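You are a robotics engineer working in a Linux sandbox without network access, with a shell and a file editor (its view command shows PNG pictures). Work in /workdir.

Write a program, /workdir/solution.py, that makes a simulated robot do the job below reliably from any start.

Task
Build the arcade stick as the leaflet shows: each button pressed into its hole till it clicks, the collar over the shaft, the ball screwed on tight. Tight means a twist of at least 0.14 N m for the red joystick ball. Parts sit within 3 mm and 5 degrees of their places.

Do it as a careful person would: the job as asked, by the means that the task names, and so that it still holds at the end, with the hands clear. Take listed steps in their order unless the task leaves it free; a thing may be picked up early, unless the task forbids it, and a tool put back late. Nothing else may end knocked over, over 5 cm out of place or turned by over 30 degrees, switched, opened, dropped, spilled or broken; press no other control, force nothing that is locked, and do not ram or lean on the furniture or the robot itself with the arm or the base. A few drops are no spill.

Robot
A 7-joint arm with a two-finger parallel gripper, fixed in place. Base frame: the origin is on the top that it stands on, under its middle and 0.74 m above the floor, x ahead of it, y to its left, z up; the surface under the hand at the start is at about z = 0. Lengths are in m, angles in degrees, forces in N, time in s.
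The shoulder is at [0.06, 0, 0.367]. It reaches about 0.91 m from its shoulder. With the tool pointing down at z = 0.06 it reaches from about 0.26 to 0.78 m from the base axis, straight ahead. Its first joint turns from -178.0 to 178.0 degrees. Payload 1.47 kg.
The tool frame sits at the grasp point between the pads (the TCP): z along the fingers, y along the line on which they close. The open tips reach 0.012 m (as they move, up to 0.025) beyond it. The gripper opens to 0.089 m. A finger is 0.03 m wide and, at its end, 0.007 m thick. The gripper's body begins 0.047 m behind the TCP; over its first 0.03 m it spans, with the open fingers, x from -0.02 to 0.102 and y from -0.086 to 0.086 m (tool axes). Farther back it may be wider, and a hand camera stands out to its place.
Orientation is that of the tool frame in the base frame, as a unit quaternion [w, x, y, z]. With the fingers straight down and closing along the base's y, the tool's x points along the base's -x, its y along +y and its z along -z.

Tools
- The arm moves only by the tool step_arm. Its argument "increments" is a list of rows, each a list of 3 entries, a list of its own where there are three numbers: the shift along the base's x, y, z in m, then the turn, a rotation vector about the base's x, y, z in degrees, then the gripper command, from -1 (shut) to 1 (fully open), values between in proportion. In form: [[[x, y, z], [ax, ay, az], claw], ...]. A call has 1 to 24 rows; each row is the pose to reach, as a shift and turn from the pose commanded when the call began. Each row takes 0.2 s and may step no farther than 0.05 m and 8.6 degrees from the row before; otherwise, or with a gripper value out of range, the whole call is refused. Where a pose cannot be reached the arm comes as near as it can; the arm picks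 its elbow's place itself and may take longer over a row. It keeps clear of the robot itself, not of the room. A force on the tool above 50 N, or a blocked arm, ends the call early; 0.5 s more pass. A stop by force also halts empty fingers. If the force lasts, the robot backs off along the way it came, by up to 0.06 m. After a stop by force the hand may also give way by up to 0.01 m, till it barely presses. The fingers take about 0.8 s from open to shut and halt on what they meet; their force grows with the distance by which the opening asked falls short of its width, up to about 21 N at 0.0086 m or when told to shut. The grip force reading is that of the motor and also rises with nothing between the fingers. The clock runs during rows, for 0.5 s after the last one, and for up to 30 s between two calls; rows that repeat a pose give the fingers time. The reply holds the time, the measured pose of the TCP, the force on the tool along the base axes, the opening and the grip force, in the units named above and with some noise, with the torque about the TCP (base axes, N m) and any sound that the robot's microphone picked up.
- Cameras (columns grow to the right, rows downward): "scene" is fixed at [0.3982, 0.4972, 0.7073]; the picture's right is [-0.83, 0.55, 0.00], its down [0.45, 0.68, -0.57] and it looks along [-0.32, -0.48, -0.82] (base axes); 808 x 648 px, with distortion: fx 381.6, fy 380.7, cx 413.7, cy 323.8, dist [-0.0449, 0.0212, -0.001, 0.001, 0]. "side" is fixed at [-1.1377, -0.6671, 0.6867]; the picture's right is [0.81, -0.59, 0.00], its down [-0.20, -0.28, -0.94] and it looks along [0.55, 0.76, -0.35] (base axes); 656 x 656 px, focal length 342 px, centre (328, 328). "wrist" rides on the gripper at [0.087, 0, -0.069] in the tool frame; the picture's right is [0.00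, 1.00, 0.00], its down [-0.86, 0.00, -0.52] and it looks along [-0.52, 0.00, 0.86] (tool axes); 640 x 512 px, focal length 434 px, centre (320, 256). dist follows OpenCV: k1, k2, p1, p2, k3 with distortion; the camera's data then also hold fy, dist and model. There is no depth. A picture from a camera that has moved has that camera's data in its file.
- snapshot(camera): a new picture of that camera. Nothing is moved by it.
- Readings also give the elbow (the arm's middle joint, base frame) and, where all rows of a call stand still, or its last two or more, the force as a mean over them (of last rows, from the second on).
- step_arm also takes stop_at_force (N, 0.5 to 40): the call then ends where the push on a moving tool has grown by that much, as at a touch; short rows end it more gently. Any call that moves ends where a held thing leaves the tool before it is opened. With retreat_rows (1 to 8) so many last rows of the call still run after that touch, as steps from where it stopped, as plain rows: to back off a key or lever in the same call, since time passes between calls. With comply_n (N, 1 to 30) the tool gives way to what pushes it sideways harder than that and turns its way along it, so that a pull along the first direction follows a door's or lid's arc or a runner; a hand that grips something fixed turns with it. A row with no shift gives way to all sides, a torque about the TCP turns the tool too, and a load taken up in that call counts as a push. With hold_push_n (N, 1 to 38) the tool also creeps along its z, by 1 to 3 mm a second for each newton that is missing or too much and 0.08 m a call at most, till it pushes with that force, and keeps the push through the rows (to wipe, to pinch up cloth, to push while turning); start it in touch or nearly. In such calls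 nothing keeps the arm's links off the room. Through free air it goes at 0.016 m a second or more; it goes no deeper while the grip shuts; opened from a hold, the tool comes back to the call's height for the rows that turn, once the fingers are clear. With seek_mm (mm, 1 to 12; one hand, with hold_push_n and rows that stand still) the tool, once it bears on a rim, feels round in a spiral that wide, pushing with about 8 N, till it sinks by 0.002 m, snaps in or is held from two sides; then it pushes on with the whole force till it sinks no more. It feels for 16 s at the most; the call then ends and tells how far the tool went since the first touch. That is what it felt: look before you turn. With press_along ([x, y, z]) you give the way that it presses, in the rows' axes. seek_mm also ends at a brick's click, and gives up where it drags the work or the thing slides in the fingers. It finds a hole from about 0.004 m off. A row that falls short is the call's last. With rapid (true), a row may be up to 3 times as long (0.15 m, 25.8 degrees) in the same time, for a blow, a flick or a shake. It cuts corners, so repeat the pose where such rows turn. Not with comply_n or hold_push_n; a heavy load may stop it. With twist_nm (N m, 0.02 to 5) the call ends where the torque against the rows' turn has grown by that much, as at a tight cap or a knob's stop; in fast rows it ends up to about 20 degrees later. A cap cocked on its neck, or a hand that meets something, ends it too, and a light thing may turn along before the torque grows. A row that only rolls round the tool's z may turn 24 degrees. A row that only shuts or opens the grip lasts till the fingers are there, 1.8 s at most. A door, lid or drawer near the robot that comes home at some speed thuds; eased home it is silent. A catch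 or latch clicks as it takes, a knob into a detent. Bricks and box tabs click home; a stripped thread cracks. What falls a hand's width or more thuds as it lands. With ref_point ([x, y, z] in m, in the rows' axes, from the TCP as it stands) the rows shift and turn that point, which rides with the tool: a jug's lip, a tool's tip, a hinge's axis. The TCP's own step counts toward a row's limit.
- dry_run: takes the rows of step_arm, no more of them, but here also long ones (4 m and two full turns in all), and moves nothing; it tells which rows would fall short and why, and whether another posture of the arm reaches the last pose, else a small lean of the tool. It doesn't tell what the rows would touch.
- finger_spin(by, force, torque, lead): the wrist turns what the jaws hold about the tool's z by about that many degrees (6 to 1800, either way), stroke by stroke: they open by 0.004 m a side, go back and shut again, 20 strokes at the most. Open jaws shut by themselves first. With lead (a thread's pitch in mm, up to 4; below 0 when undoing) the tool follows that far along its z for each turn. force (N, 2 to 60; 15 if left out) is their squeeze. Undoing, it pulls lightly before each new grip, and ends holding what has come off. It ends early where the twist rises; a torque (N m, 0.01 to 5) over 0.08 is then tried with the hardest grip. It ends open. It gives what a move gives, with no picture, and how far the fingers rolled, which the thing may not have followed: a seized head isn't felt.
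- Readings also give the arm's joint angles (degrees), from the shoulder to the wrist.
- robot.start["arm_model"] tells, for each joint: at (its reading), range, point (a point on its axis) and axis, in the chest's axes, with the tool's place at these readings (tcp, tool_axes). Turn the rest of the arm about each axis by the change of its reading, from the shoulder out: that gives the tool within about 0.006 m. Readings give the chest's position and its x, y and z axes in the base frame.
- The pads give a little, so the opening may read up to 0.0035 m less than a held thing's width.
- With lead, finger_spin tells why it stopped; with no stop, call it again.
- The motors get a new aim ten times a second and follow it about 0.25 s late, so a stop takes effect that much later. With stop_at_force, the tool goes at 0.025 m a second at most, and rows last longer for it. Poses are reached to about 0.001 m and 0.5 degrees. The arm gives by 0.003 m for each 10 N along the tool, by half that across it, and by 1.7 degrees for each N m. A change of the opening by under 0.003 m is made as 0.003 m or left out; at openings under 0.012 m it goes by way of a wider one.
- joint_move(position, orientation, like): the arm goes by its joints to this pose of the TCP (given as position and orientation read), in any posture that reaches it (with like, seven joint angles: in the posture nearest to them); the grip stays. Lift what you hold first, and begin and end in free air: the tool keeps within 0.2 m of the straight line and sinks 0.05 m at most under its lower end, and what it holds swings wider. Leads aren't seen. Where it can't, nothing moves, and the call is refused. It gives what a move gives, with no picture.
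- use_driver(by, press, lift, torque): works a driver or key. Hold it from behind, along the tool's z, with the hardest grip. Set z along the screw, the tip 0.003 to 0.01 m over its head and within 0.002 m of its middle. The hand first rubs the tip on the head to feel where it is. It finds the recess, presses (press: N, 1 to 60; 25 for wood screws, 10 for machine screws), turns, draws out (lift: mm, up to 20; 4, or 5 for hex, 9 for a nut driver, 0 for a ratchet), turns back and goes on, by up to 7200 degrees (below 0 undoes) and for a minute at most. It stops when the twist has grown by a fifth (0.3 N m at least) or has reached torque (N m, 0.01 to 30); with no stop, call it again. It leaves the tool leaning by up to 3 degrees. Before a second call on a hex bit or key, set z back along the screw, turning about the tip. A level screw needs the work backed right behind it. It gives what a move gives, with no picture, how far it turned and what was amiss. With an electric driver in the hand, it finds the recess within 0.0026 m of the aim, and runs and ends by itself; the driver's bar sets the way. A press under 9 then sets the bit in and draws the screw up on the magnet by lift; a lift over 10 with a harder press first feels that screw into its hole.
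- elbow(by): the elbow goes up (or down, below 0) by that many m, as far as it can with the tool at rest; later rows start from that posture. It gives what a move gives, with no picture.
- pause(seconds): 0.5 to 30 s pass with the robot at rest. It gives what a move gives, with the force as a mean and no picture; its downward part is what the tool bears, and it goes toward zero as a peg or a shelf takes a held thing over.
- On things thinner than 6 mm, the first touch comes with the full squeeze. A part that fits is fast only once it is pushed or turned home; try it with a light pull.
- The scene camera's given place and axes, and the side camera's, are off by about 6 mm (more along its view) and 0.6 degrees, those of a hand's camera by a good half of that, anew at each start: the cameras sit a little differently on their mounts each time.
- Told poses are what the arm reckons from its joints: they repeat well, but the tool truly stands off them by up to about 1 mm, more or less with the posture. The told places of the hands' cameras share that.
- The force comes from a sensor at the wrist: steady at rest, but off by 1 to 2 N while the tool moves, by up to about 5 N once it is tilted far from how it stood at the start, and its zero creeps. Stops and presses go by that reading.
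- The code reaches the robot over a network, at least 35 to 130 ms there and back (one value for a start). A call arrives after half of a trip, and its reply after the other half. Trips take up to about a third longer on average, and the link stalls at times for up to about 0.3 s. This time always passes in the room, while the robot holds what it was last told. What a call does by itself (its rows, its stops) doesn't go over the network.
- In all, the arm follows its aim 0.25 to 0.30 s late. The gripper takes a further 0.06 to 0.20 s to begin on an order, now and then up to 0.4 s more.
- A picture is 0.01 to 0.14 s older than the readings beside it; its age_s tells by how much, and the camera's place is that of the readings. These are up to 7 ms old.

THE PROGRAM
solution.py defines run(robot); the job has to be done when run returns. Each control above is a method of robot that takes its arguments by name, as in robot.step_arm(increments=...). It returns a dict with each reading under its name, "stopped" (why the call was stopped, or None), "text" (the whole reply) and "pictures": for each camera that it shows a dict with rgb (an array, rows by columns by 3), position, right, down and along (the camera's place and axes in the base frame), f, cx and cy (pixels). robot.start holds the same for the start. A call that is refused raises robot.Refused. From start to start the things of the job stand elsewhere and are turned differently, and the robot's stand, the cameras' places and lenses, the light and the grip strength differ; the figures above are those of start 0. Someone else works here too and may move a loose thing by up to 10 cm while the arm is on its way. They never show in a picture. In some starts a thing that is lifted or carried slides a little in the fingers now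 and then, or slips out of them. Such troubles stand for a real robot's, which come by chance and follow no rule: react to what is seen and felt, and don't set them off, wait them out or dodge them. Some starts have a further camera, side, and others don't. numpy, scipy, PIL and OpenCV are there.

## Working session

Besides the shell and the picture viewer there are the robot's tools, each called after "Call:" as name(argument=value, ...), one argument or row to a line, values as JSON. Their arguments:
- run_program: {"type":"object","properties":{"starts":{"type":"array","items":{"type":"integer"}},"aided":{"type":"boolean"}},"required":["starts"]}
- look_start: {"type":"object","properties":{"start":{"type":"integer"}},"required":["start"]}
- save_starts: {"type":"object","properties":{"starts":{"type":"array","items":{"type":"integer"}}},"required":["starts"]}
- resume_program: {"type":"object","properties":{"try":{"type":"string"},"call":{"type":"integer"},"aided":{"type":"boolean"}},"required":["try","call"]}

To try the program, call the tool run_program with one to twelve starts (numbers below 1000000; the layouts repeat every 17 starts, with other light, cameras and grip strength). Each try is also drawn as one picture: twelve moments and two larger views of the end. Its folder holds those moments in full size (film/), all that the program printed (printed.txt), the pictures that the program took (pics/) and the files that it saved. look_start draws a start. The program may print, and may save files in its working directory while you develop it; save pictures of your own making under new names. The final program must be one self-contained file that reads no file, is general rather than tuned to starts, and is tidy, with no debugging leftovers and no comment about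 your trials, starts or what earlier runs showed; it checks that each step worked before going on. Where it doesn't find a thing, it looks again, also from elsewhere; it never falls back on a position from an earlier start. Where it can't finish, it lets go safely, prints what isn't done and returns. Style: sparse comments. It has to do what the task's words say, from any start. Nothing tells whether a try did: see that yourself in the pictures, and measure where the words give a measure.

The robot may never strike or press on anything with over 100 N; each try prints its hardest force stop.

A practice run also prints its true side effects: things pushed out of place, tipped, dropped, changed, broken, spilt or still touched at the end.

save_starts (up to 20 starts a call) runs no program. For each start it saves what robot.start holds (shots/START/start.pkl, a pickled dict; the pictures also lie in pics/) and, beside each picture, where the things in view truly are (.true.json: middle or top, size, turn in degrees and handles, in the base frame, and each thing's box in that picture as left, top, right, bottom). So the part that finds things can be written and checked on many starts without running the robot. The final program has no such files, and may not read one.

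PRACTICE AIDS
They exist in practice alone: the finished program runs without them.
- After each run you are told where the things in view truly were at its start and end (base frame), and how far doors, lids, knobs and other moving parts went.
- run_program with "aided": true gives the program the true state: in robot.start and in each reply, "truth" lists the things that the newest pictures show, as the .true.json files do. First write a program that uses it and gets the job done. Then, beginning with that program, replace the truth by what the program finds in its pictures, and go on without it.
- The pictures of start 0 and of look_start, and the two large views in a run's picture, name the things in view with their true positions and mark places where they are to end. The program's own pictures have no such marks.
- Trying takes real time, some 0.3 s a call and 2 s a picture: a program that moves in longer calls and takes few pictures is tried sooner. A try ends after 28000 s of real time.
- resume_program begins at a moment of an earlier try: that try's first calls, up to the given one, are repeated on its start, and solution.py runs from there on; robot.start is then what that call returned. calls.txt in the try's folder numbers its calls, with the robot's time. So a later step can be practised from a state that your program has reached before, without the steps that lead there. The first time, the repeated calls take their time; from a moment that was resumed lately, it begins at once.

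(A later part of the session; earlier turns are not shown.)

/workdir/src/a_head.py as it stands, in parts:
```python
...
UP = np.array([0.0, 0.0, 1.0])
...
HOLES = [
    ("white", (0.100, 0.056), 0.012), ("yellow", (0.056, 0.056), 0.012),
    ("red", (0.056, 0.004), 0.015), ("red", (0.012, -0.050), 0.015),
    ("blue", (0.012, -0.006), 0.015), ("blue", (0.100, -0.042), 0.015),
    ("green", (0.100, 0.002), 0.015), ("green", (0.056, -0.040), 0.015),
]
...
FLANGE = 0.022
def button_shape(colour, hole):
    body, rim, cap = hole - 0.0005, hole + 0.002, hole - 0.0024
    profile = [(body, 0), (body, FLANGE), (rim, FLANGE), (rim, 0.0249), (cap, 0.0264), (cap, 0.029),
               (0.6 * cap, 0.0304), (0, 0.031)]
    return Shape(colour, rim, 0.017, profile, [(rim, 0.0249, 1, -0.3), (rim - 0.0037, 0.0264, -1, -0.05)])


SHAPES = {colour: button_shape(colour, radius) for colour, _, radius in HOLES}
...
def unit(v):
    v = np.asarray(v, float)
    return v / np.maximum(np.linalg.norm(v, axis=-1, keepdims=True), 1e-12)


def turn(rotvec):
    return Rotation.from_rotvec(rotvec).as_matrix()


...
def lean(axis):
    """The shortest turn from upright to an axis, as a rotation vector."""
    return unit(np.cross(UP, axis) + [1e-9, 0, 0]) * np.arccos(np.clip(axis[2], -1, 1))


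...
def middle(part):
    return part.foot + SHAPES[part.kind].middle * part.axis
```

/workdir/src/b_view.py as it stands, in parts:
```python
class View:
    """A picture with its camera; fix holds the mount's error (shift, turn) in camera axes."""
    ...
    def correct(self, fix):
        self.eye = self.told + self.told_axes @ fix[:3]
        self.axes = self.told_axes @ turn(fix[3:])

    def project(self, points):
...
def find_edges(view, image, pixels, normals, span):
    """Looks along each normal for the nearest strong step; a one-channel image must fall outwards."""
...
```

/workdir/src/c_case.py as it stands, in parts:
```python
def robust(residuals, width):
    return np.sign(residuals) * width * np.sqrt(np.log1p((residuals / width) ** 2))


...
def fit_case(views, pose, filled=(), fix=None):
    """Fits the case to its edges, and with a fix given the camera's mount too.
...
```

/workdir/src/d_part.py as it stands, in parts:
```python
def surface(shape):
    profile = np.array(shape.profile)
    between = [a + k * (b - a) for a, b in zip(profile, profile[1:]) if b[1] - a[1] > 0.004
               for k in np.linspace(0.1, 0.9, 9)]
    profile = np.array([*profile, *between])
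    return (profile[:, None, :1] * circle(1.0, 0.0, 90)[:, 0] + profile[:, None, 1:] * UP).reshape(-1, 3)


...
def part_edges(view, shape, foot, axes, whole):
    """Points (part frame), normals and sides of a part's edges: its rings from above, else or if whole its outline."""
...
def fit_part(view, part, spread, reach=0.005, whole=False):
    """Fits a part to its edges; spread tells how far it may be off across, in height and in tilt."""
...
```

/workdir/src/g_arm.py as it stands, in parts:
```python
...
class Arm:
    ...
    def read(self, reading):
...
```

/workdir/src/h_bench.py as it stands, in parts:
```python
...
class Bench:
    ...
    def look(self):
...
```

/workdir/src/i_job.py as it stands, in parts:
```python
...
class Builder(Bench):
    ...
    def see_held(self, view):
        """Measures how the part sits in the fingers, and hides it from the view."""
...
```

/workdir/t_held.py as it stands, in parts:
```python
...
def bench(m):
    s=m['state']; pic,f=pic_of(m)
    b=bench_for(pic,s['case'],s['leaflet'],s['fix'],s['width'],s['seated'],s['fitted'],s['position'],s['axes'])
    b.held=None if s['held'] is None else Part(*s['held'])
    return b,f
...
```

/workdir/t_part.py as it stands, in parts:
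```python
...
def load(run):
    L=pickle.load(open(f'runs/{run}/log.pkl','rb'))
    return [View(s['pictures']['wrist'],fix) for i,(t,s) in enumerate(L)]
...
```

View /workdir/v/m.jpg

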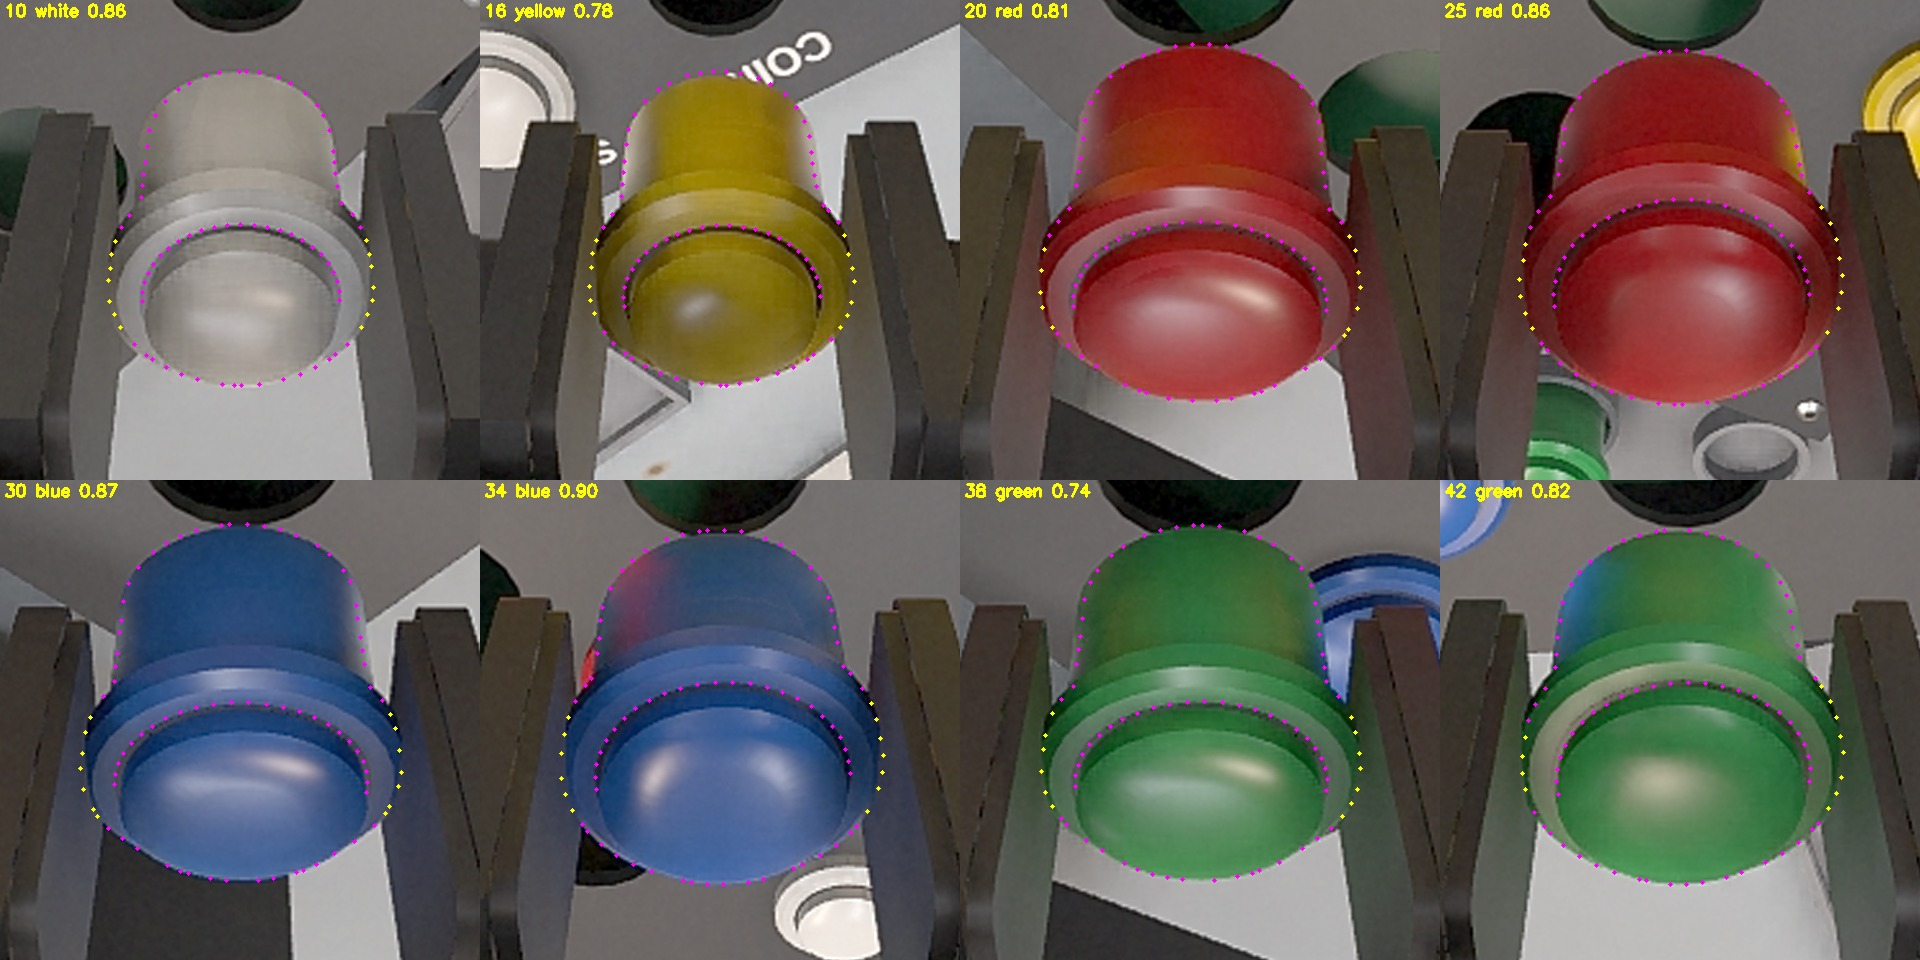

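```bash
cd /workdir && cat > t_settle.py <<'EOF'
exec(open('t_held.py').read().split("if __name__")[0])
for i,m in enumerate(M):
    if m['cam']!='wrist' or m['state'] is None: continue
    s=m['state']; p=np.array(m['pic']['position'])
    print(i,((p-s['position'])@s['axes']*1000).round(2),m['pic'].get('age_s'),end=' | ')
    if i%3==0: print()
EOF
python3 t_settle.py runs/008_start2; python3 - <<'EOF'
import pickle
L=pickle.load(open('/workdir/runs/007_start9/log.pkl','rb'))
for e in L[:6]:
    print(type(e), e.keys() if hasattr(e,'keys') else [type(x) for x in e])
EOF
cat dump_log.py | head -20
```

```text
1 [ 86.29  -1.02 -69.26] 0.092 | 2 [ 87.18   0.39 -69.27] 0.094 | 4 [ 87.19   0.54 -68.88] 0.111 | 5 [ 87.57  -0.15 -68.98] 0.107 | 6 [ 87.22   0.45 -69.32] 0.093 | 
7 [ 87.12  -0.52 -68.91] 0.09 | 8 [ 87.06  -0.51 -69.14] 0.107 | 9 [ 86.93  -0.61 -68.93] 0.109 | 
10 [ 87.15  -0.17 -69.24] 0.084 | 11 [ 86.89  -0.08 -69.22] 0.09 | 12 [ 87.32   0.57 -68.81] 0.111 | 
13 [ 86.93   0.75 -69.43] 0.1 | 14 [ 87.04   0.79 -69.18] 0.098 | 15 [ 86.86   0.31 -69.18] 0.09 | 
16 [ 86.88   0.11 -68.92] 0.084 | 17 [ 86.99   0.78 -69.1 ] 0.082 | 18 [ 86.56   0.82 -68.99] 0.094 | 
19 [ 86.88   0.68 -68.94] 0.1 | 20 [ 87.22  -0.16 -69.1 ] 0.082 | 21 [ 87.76  -0.18 -69.19] 0.104 | 
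22 [ 86.65   0.54 -69.11] 0.08 | 23 [ 85.71   0.23 -68.94] 0.102 | 24 [ 85.82   0.14 -68.88] 0.104 | 
25 [ 87.15   0.53 -69.29] 0.106 | 26 [ 86.85   0.45 -69.29] 0.107 | 27 [ 87.06   0.64 -68.76] 0.11 | 
28 [ 86.51   0.64 -69.41] 0.08 | 29 [ 87.12   0.85 -69.28] 0.086 | 30 [ 87.32  -0.18 -69.49] 0.085 | 
31 [ 87.01  -0.46 -69.16] 0.1 | 32 [ 86.39   0.66 -69.33] 0.111 | 33 [ 87.17   0.52 -69.24] 0.111 | 
34 [ 87.1    0.44 -69.23] 0.085 | 35 [ 87.27   0.3  -69.15] 0.088 | 36 [ 87.59  -0.21 -69.37] 0.099 | 
37 [ 87.35  -0.09 -69.42] 0.085 | 38 [ 87.38  -0.33 -69.16] 0.111 | 39 [ 87.29  -0.21 -69.23] 0.092 | 
40 [ 87.35  -0.   -69.06] 0.111 | 41 [ 87.26  -0.4  -68.94] 0.08 | 42 [ 87.49   0.55 -69.08] 0.086 | 
43 [ 87.31   0.34 -69.16] 0.086 | 44 [ 87.44   0.35 -69.02] 0.1 | <class 'tuple'> [<class 'str'>, <class 'dict'>]
<class 'tuple'> [<class 'str'>, <class 'dict'>]
<class 'tuple'> [<class 'str'>, <class 'dict'>]
<class 'tuple'> [<class 'str'>, <class 'dict'>]
<class 'tuple'> [<class 'str'>, <class 'dict'>]
<class 'tuple'> [<class 'str'>, <class 'dict'>]
import pickle,sys,cv2,numpy as np
L=pickle.load(open(sys.argv[1]+'/log.pkl','rb')); ids=[int(i) for i in sys.argv[2].split(',')]; cols=int(sys.argv[3])
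ims=[np.ascontiguousarray(L[i][1]['pictures']['wrist']['rgb'][:,:,::-1]) for i in ids]
for i,im in zip(ids,ims): cv2.putText(im,str(i),(5,20),0,0.6,(0,255,255),2)
while len(ims)%cols: ims.append(ims[0]*0)
cv2.imwrite('v/m.jpg',np.vstack([np.hstack(ims[i:i+cols]) for i in range(0,len(ims),cols)]),[cv2.IMWRITE_JPEG_QUALITY,92])
```

```bash
cd /workdir && ls runs/008_start2/pics | wc -l; ls runs/008_start2/pics | head -12; head -20 runs/008_start2/calls.txt | cut -c1-150; python3 - <<'EOF'
import pickle, numpy as np
from scipy.spatial.transform import Rotation
np.set_printoptions(precision=2,suppress=True)
L=pickle.load(open('/workdir/runs/007_start9/log.pkl','rb'))
for n,r in L[:30]:
    if 'position' not in r: print(n,list(r)); continue
    w,x,y,z=r['orientation']; R=Rotation.from_quat([x,y,z,w]).as_matrix()
    p=r['pictures'].get('wrist') if 'pictures' in r else None
    print(n,r['time'],np.array(r['position'])*1000,r['orientation'],list(r.get('pictures',[])), None if p is None else (np.array(p['position'])-r['position'])@R*1000)
EOF
```

```text
96
000_scene.json
000_scene.png
000_side.json
000_side.png
000_wrist.json
000_wrist.png
002_scene.json
002_scene.png
007_wrist.json
007_wrist.png
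012_wrist.json
012_wrist.png
1 1.3 s step_arm
2 1.4 s snapshot
3 5.1 s joint_move
4 5.3 s dry_run
5 6.7 s step_arm
6 7.0 s snapshot
7 7.1 s dry_run
8 12.2 s step_arm
9 13.6 s step_arm
10 13.7 s snapshot
11 14.1 s snapshot
12 18.9 s dry_run
13 20.8 s step_arm
14 20.9 s snapshot
15 21.1 s dry_run
16 22.9 s step_arm
17 23.1 s snapshot
18 26.9 s dry_run
19 30.0 s step_arm
20 30.1 s snapshot
pre ['stopped', 'text', 'taken', 'truth', 'pictures']
down ['stopped', 'text', 'taken', 'truth', 'pictures']
lift ['stopped', 'text', 'taken', 'truth', 'pictures']
over ['stopped', 'text', 'taken', 'truth', 'pictures']
in ['stopped', 'text', 'taken', 'truth', 'pictures']
up ['stopped', 'text', 'taken', 'truth', 'pictures']
down ['stopped', 'text', 'taken', 'truth', 'pictures']
lift ['stopped', 'text', 'taken', 'truth', 'pictures']
over ['stopped', 'text', 'taken', 'truth', 'pictures']
in ['stopped', 'text', 'taken', 'truth', 'pictures']
spun ['stopped', 'text', 'taken', 'truth', 'pictures']
spun ['stopped', 'text', 'taken', 'truth', 'pictures']
spun ['stopped', 'text', 'taken', 'truth', 'pictures']
up ['stopped', 'text', 'taken', 'truth', 'pictures']
```

```bash
cd /workdir && cat > t_settle.py <<'EOF'
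exec(open('t_held.py').read().split("if __name__")[0])
S=pickle.load(open('shots/2/start.pkl','rb'))
w,x,y,z=S['orientation']; R=Rotation.from_quat([x,y,z,w]).as_matrix(); v=View(S['pictures']['wrist'])
off=(v.told-S['position'])@R; C=R.T@v.told_axes
print(S['orientation'],S['position'],off*1000,C, S['pictures']['wrist']['right'])
for i,m in enumerate(M):
    if m['cam']!='wrist' or m['state'] is None: continue
    s=m['state']; p=np.array(m['pic']['position']); v=View(dict(m['pic'],rgb=np.zeros((2,2,3))))
    Rt=v.told_axes@C.T
    print(i,(p-Rt@off-s['position'])*1000,np.degrees(Rotation.from_matrix(Rt@s['axes'].T).as_rotvec()),end=' | ')
    if i%2==0: print()
EOF
python3 t_settle.py runs/008_start2
```

```text
[0.0, -0.001, 1.0, 0.0] [0.4617, -0.038, 0.3265] [ 86.5    0.77 -68.8 ] [[ 0.   -0.86 -0.52]
 [ 1.    0.    0.  ]
 [ 0.   -0.52  0.86]] [-0.  1. -0.]
1 [1.83 0.23 0.36] [-0.08  0.06 -0.08] | 2 [-0.54  0.71  0.41] [ 0.05 -0.07 -0.14] | 
4 [-0.12  0.67  0.09] [ 0.01 -0.14  0.02] | 
5 [-0.06  1.33  0.09] [-0.01 -0.13  0.05] | 6 [-0.49  0.74  0.43] [ 0.06  0.01 -0.04] | 
7 [ 0.51  1.32 -0.08] [-0.04 -0.13  0.02] | 8 [0.69 1.34 0.1 ] [-0.08 -0.17 -0.08] | 
9 [ 0.51  1.34 -0.06] [-0.05 -0.12  0.01] | 10 [0.32 1.27 0.2 ] [ 0.04 -0.16 -0.06] | 
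11 [0.08 1.   0.27] [ 0.02 -0.1  -0.03] | 12 [-0.53  0.62  0.09] [-0.04 -0.06 -0.1 ] | 
13 [-0.36  0.39  0.57] [ 0.04  0.03 -0.12] | 14 [-0.34  0.38  0.44] [-0.03 -0.02 -0.1 ] | 
15 [-0.7   0.11  0.3 ] [ 0.02  0.05 -0.04] | 16 [-0.85 -0.3   0.11] [ 0.05 -0.03 -0.15] | 
17 [-0.42  0.33  0.25] [ 0.08 -0.03 -0.1 ] | 18 [-0.11 -0.01  0.17] [-0.03  0.02 -0.04] | 
19 [-0.44 -0.13  0.12] [-0.01 -0.02 -0.11] | 20 [0.03 1.16 0.15] [-0.05 -0.09 -0.01] | 
21 [0.38 1.65 0.1 ] [ 0.02 -0.07 -0.05] | 22 [-0.35 -0.22  0.39] [-0.   -0.07 -0.15] | 
23 [ 1.04 -0.11  0.11] [-0.07 -0.02 -0.07] | 24 [ 0.83 -0.19 -0.09] [-0.08  0.08 -0.  ] | 
25 [-0.38  0.71  0.33] [ 0.12 -0.04 -0.01] | 26 [-0.35  0.36  0.38] [ 0.08 -0.01  0.03] | 
27 [-0.19  0.45  0.06] [-0.06 -0.02  0.04] | 28 [-0.3  -0.07  0.43] [ 0.04  0.1  -0.05] | 
29 [-0.5   0.36  0.49] [-0.01 -0.08 -0.07] | 30 [0.36 1.35 0.47] [ 0.01 -0.06 -0.04] | 
31 [0.   1.33 0.14] [-0.04 -0.11 -0.01] | 32 [ 0.03 -0.    0.44] [ 0.14 -0.   -0.01] | 
33 [-0.67  0.18  0.44] [ 0.06 -0.03 -0.  ] | 34 [-0.5   0.66  0.26] [ 0.12 -0.09 -0.13] | 
35 [-0.55  0.73  0.31] [ 0.03 -0.05 -0.02] | 36 [-0.02  1.46  0.39] [-0.04 -0.08  0.01] | 
37 [0.05 1.28 0.27] [ 0.06 -0.15  0.05] | 38 [0.18 1.32 0.26] [-0.1  -0.05  0.01] | 
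39 [0.24 1.36 0.12] [-0.   -0.14 -0.05] | 40 [0.1  1.17 0.2 ] [-0.   -0.06 -0.02] | 
41 [-0.23  1.4   0.04] [-0.04 -0.13 -0.08] | 42 [0.1  1.01 0.27] [-0.03 -0.11 -0.08] | 
43 [-0.16  1.04  0.19] [ 0.09 -0.07 -0.05] | 44 [-0.25  1.09  0.18] [ 0.02 -0.01 -0.09] | 
```

```bash
cd /workdir && cat > t_mount.py <<'EOF'
exec(open('dev.py').read())
for k in range(17):
    S=pickle.load(open(f'shots/{k}/start.pkl','rb'))
    w,x,y,z=S['orientation']; R=Rotation.from_quat([x,y,z,w]).as_matrix(); v=View(S['pictures']['wrist'])
    print(k,np.array(S['position']),(v.told-S['position'])@R*1000,np.round(R.T@v.told_axes[:,2],3)*100,v.focal,v.dist.any(), S['joint angles'])
EOF
python3 t_mount.py
```

```text
0 [ 0.36 -0.21  0.31] [ 86.3  -0.5 -69.2] [-51.7  -0.1  85.6] [434.4 434.4] False [-51.7, -19.7, 15.4, 139.6, 6.0, 59.6, 139.8]
1 [0.42 0.11 0.35] [ 87.4   0.4 -68.9] [-51.7  -0.1  85.6] [434.4 434.4] False [71.9, -29.0, -47.3, 131.6, -22.2, 70.4, -143.7]
2 [ 0.46 -0.04  0.33] [ 86.5    0.77 -68.8 ] [-51.8   0.   85.5] [434.4 434.4] False [82.8, 60.1, -113.1, 125.5, 52.9, 89.3, 131.2]
3 [0.23 0.41 0.34] [ 86.44   0.17 -69.03] [-51.7  -0.1  85.6] [434.4 434.4] False [59.0, -4.1, 7.9, 119.6, 0.7, 64.5, -113.4]
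4 [0.06 0.37 0.29] [ 86.84   1.04 -69.22] [-51.7  -0.1  85.6] [434.4 434.4] False [83.8, -17.0, 6.2, 141.2, 2.2, 55.6, -91.5]
5 [ 0.32 -0.26  0.32] [ 86.1    0.16 -69.2 ] [-51.7   0.2  85.6] [434.4 434.4] False [-50.8, -19.6, 4.7, 137.5, 1.7, 62.1, 132.8]
6 [0.13 0.36 0.33] [ 87.   -0.8 -69.1] [-51.8   0.   85.5] [434.4 434.4] False [71.6, -20.7, 6.4, 137.2, 2.5, 63.4, -103.5]
7 [0.45 0.1  0.28] [ 87.  -1. -69.] [-51.7   0.   85.6] [434.4 434.4] False [90.7, -30.1, -69.7, 132.9, -32.0, 62.6, -140.0]
8 [0.39 0.19 0.31] [ 87.     0.47 -68.8 ] [-51.8  -0.1  85.5] [434.4 434.4] False [58.4, -19.4, -26.6, 136.9, -9.8, 60.9, -142.2]
9 [0.36 0.16 0.3 ] [ 87.1   -0.23 -69.1 ] [-51.7  -0.   85.6] [434.4 434.4] False [58.6, -27.3, -28.4, 143.9, -14.4, 61.2, -140.1]
10 [0.41 0.13 0.33] [ 86.14   0.23 -68.83] [-51.9   0.   85.5] [434.4 434.4] False [74.0, -29.9, -46.8, 134.6, -23.0, 68.6, -139.8]
11 [ 0.32 -0.35  0.27] [ 87.3  -0.7 -69.1] [-51.6  -0.1  85.7] [434.4 434.4] False [-54.3, -1.7, 0.7, 129.2, 0.0, 52.5, 126.3]
12 [0.46 0.27 0.33] [ 87.1  -0.5 -69. ] [-51.6  -0.1  85.6] [434.4 434.4] False [22.1, 2.7, 12.5, 113.7, -0.7, 63.6, -145.1]
13 [0.38 0.1  0.26] [ 87.2  -0.3 -68.8] [-51.7  -0.1  85.6] [434.4 434.4] False [69.2, -33.4, -49.7, 148.3, -29.5, 58.5, -138.9]
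14 [0.43 0.32 0.35] [ 85.9   0.2 -66.4] [-51.7   0.   85.6] [434.4 434.4] False [34.8, 2.6, 6.8, 110.0, -0.3, 67.4, -138.3]
15 [ 0.17 -0.36  0.29] [ 87.4  -0.1 -69.2] [-51.7  -0.1  85.6] [434.4 434.4] False [-78.4, -15.4, 5.3, 138.9, 1.7, 56.4, 105.7]
16 [0.37 0.13 0.35] [ 87.14  -0.68 -69.12] [-51.8   0.2  85.6] [434.4 434.4] False [73.5, -38.1, -41.8, 138.4, -25.4, 73.7, -134.0]
```

Call:
save_starts(
  starts=[17,34,51,19],
)

```text
shots/17: start.pkl, pics/000_scene.true.json, pics/000_wrist.true.json, pics/000_side.true.json
shots/34: start.pkl, pics/000_scene.true.json, pics/000_wrist.true.json, pics/000_side.true.json
shots/51: start.pkl, pics/000_scene.true.json, pics/000_wrist.true.json, pics/000_side.true.json
shots/19: start.pkl, pics/000_scene.true.json, pics/000_wrist.true.json, pics/000_side.true.json
```

```bash
cd /workdir && cat > t_settle.py <<'EOF'
exec(open('t_held.py').read().split("if __name__")[0])
A=[];B=[]
for i,m in enumerate(M):
    if m['cam']!='wrist' or m['state'] is None or m['state']['held'] is None: continue
    b,f=bench(m); v=b.look(); s=m['state']
    b.see_held.__func__
    p,_,sh=fit_case([v],b.case,b.seated)
    v.told=s['position']+s['axes']@[0.087,0,-0.069]; v.correct(b.fix)
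    q,_,sh2=fit_case([v],b.case,b.seated)
    A.append(p);B.append(q); print(i,p[:2]*1000,q[:2]*1000,round(sh,2),round(sh2,2))
print(np.std(A,0)*1000,np.std(B,0)*1000,[t for t in m['truth']['things'] if 'case' in t['name'] or 'box' in t['name']] if isinstance(m['truth'],dict) else m['truth'][:3])
EOF
python3 t_settle.py runs/008_start2
```

```text
10 [265.98   3.43] [266.07   3.21] 0.96 0.96
11 [265.63   3.47] [265.95   3.45] 0.93 0.93
16 [265.68   3.35] [265.53   3.31] 0.95 0.94
17 [265.73   3.48] [265.16   2.99] 0.84 0.9
20 [265.92   3.44] [265.87   3.2 ] 0.77 0.77
21 [266.07   3.54] [265.62   2.94] 0.83 0.84
25 [265.99   3.67] [265.53   3.51] 0.79 0.88
26 [265.83   3.3 ] [265.38   3.45] 0.83 0.88
27 [265.98   3.3 ] [265.39   2.93] 0.8 0.8
30 [265.95   3.31] [265.8    3.09] 0.94 0.96
31 [265.82   3.26] [266.05   2.89] 0.88 0.9
34 [265.72   3.47] [265.31   3.41] 0.69 0.7
35 [265.67   3.34] [265.43   3.1 ] 0.73 0.77
38 [265.88   3.35] [265.76   2.89] 0.89 0.92
39 [265.9    3.28] [265.77   2.99] 0.88 0.88
42 [266.18   3.43] [265.52   3.14] 0.97 0.97
43 [266.05   3.28] [265.67   3.12] 0.95 0.96
44 [266.02   3.43] [265.56   3.11] 0.96 0.96
[0.15 0.11 0.69] [0.25 0.2  0.68] [{'name': 'arcade stick case', 'centre': [0.265, 0.003, 0.041], 'size': [0.28, 0.17, 0.082], 'yaw': -103.0, 'tilt': 0, 'foot_top_z': [0.0, 0.082]}, {'name': 'white dust collar', 'centre': [0.374, 0.252, 0.013], 'size': [0.038, 0.038, 0.016], 'yaw': -91.0, 'tilt': 0, 'foot_top_z': [0.005, 0.021]}, {'name': 'red joystick ball', 'centre': [0.375, 0.324, 0.022], 'size': [0.035, 0.035, 0.034], 'yaw': -91.0, 'tilt': 0, 'foot_top_z': [0.005, 0.039]}]
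```

```bash
cd /workdir && cat > cal_held.py <<'EOF'
exec(open('t_held.py').read().split("if __name__")[0])
MOUNT=np.array([0.087,0,-0.069])
data=[]
for i,m in enumerate(M):
    if m['cam']!='wrist' or m['state'] is None or m['state']['held'] is None: continue
    b,f=bench(m); a=b.arm; a.position=np.array(m['pic']['position'])-a.axes@MOUNT; v=b.look(); h=b.held
    data.append((v,h._replace(foot=a.position+a.axes@h.foot,axis=a.axes@h.axis),a.axes))
def shape_of(colour,p):
    hole=[h[2] for h in HOLES if h[0]==colour][0]; s=button_shape(colour,hole)
    body,rim,cap=hole-p[0],hole+0.002,hole-p[3]
    return s._replace(profile=[(body-p[1],0),(body,p[2]),(body,FLANGE),(rim,FLANGE),(rim,0.0249),(cap,0.0264),(cap,p[4]),(0.8*cap,p[4]+0.36*p[5]),(0.5*cap,p[4]+0.75*p[5]),(0,p[4]+p[5])],
        rings=[s.rings[0],(rim-p[6],p[7],-1,-0.05)])
p=np.array([0.0005,0.0005,0.001,0.0024,0.029,0.002,0.0037,0.0264]); p0=p.copy()
X=np.zeros((len(data),6)); sp=np.array([0.001,0.001,0.0003,0.005,0.005,0.005])
def placed(w,x):
    axes=turn(x[3:])@turn(lean(w.axis)); return middle(w)+x[:3]-0.017*axes[:,2],axes
for it in range(4):
    F=[]
    for (v,w,R),x in zip(data,X):
        foot,axes=placed(w,x); sh=shape_of(w.kind,p)
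        pts,n,sides=part_edges(v,sh,foot,axes,True); px=v.project(foot+pts@axes.T)
        t,s,seen=find_edges(v,v.rgb,px,n,4 if it<2 else 3); inner=sides<0
        t[inner],s[inner],_=find_edges(v,v.grey,px[inner],n[inner],3)
        g=seen&(s>6)
        sk=surface(sh); idx=[np.argmin(np.linalg.norm(sk-q,axis=1)) for q in pts]
        F.append((np.array(idx)[g],pts[g],t[g],n[g],inner[g]))
    def res(z):
        p=z[:8]; out=[(p-p0)/0.002]
        sk={c:surface(shape_of(c,p)) for c in set(w.kind for _,w,_ in data)}
        for (v,w,R),x,(idx,pts,t,n,inner) in zip(data,z[8:].reshape(-1,6),F):
            foot,axes=placed(w,x); q=sk[w.kind][idx].copy(); r=shape_of(w.kind,p).rings[1]
            q[inner]=unit(pts[inner]*[1,1,0])*r[0]+UP*r[1]
            out+= [robust(np.sum((v.project(foot+q@axes.T)-t)*n,1),0.6),x/sp]
        return np.concatenate(out)
    r=least_squares(res,np.r_[p,X.ravel()],x_scale=np.r_[[0.001]*8,np.tile(sp,len(data))],max_nfev=6)
    p,X=r.x[:8],r.x[8:].reshape(-1,6); print(p*1000,r.cost,np.mean([x[:3]@R for x,(_,_,R) in zip(X,data)],0)*1000)
for c in ('white','yellow','red','blue','green'): SHAPES[c]=shape_of(c,p)
for v,w,R in data:
    q=fit_part(v,w,(0.004,0.004,0.2),0.003,True)
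    print(w.kind,(q.foot-w.foot)@R*1000,np.degrees(np.cross(w.axis,q.axis)@R)[:2],round(q.share,2))
EOF
python3 cal_held.py runs/008_start2
```

```text
[ 0.22  1.15  1.93  2.35 28.85  2.    3.72 26.01] 95.04362530556241 [-0.13 -0.04  0.01]
[ 0.25  1.21  1.84  2.39 28.88  2.    3.73 26.01] 81.26941164660727 [-0.1  -0.03 -0.01]
[ 0.25  1.28  1.82  2.42 28.92  2.    3.73 26.03] 78.4603034162754 [-0.08 -0.03 -0.02]
[ 0.26  1.37  1.82  2.49 28.98  2.    3.73 26.05] 77.14780777131283 [-0.06 -0.04 -0.02]
white [-0.09 -0.36  0.43] [0.4  0.48] 0.97
white [ 0.31 -0.02 -0.58] [0.43 0.12] 1.0
yellow [ 0.   -0.28  0.24] [-0.19  0.18] 0.96
yellow [0.05 0.16 0.15] [-0.29  0.51] 0.91
red [-0.08  0.61  0.2 ] [-1.22 -0.12] 0.94
red [-0.23  0.6  -0.21] [-1.01 -0.18] 0.99
red [ 0.87 -0.06  0.12] [-0.04 -0.14] 0.99
red [ 0.79 -0.06  0.04] [-0.02 -0.19] 1.0
red [-0.06 -0.41 -0.4 ] [-0.11 -0.33] 1.0
blue [-0.15 -0.2  -0.03] [-0.03 -0.34] 0.99
blue [-0.25  0.37  0.05] [-0.12 -0.15] 1.0
blue [ 0.38 -0.48 -0.43] [ 0.77 -0.26] 0.97
blue [-0.12 -0.74 -0.25] [ 0.78 -0.06] 0.97
green [-0.88  0.31  0.13] [-0.64 -0.17] 0.96
green [-0.25  0.44  0.05] [-0.46 -0.03] 0.96
green [-0.47 -0.17  0.03] [1.29 0.92] 0.91
green [-0.28 -0.26  0.17] [1.35 0.95] 0.91
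green [-0.51 -0.37  0.09] [1.36 0.89] 0.91
```

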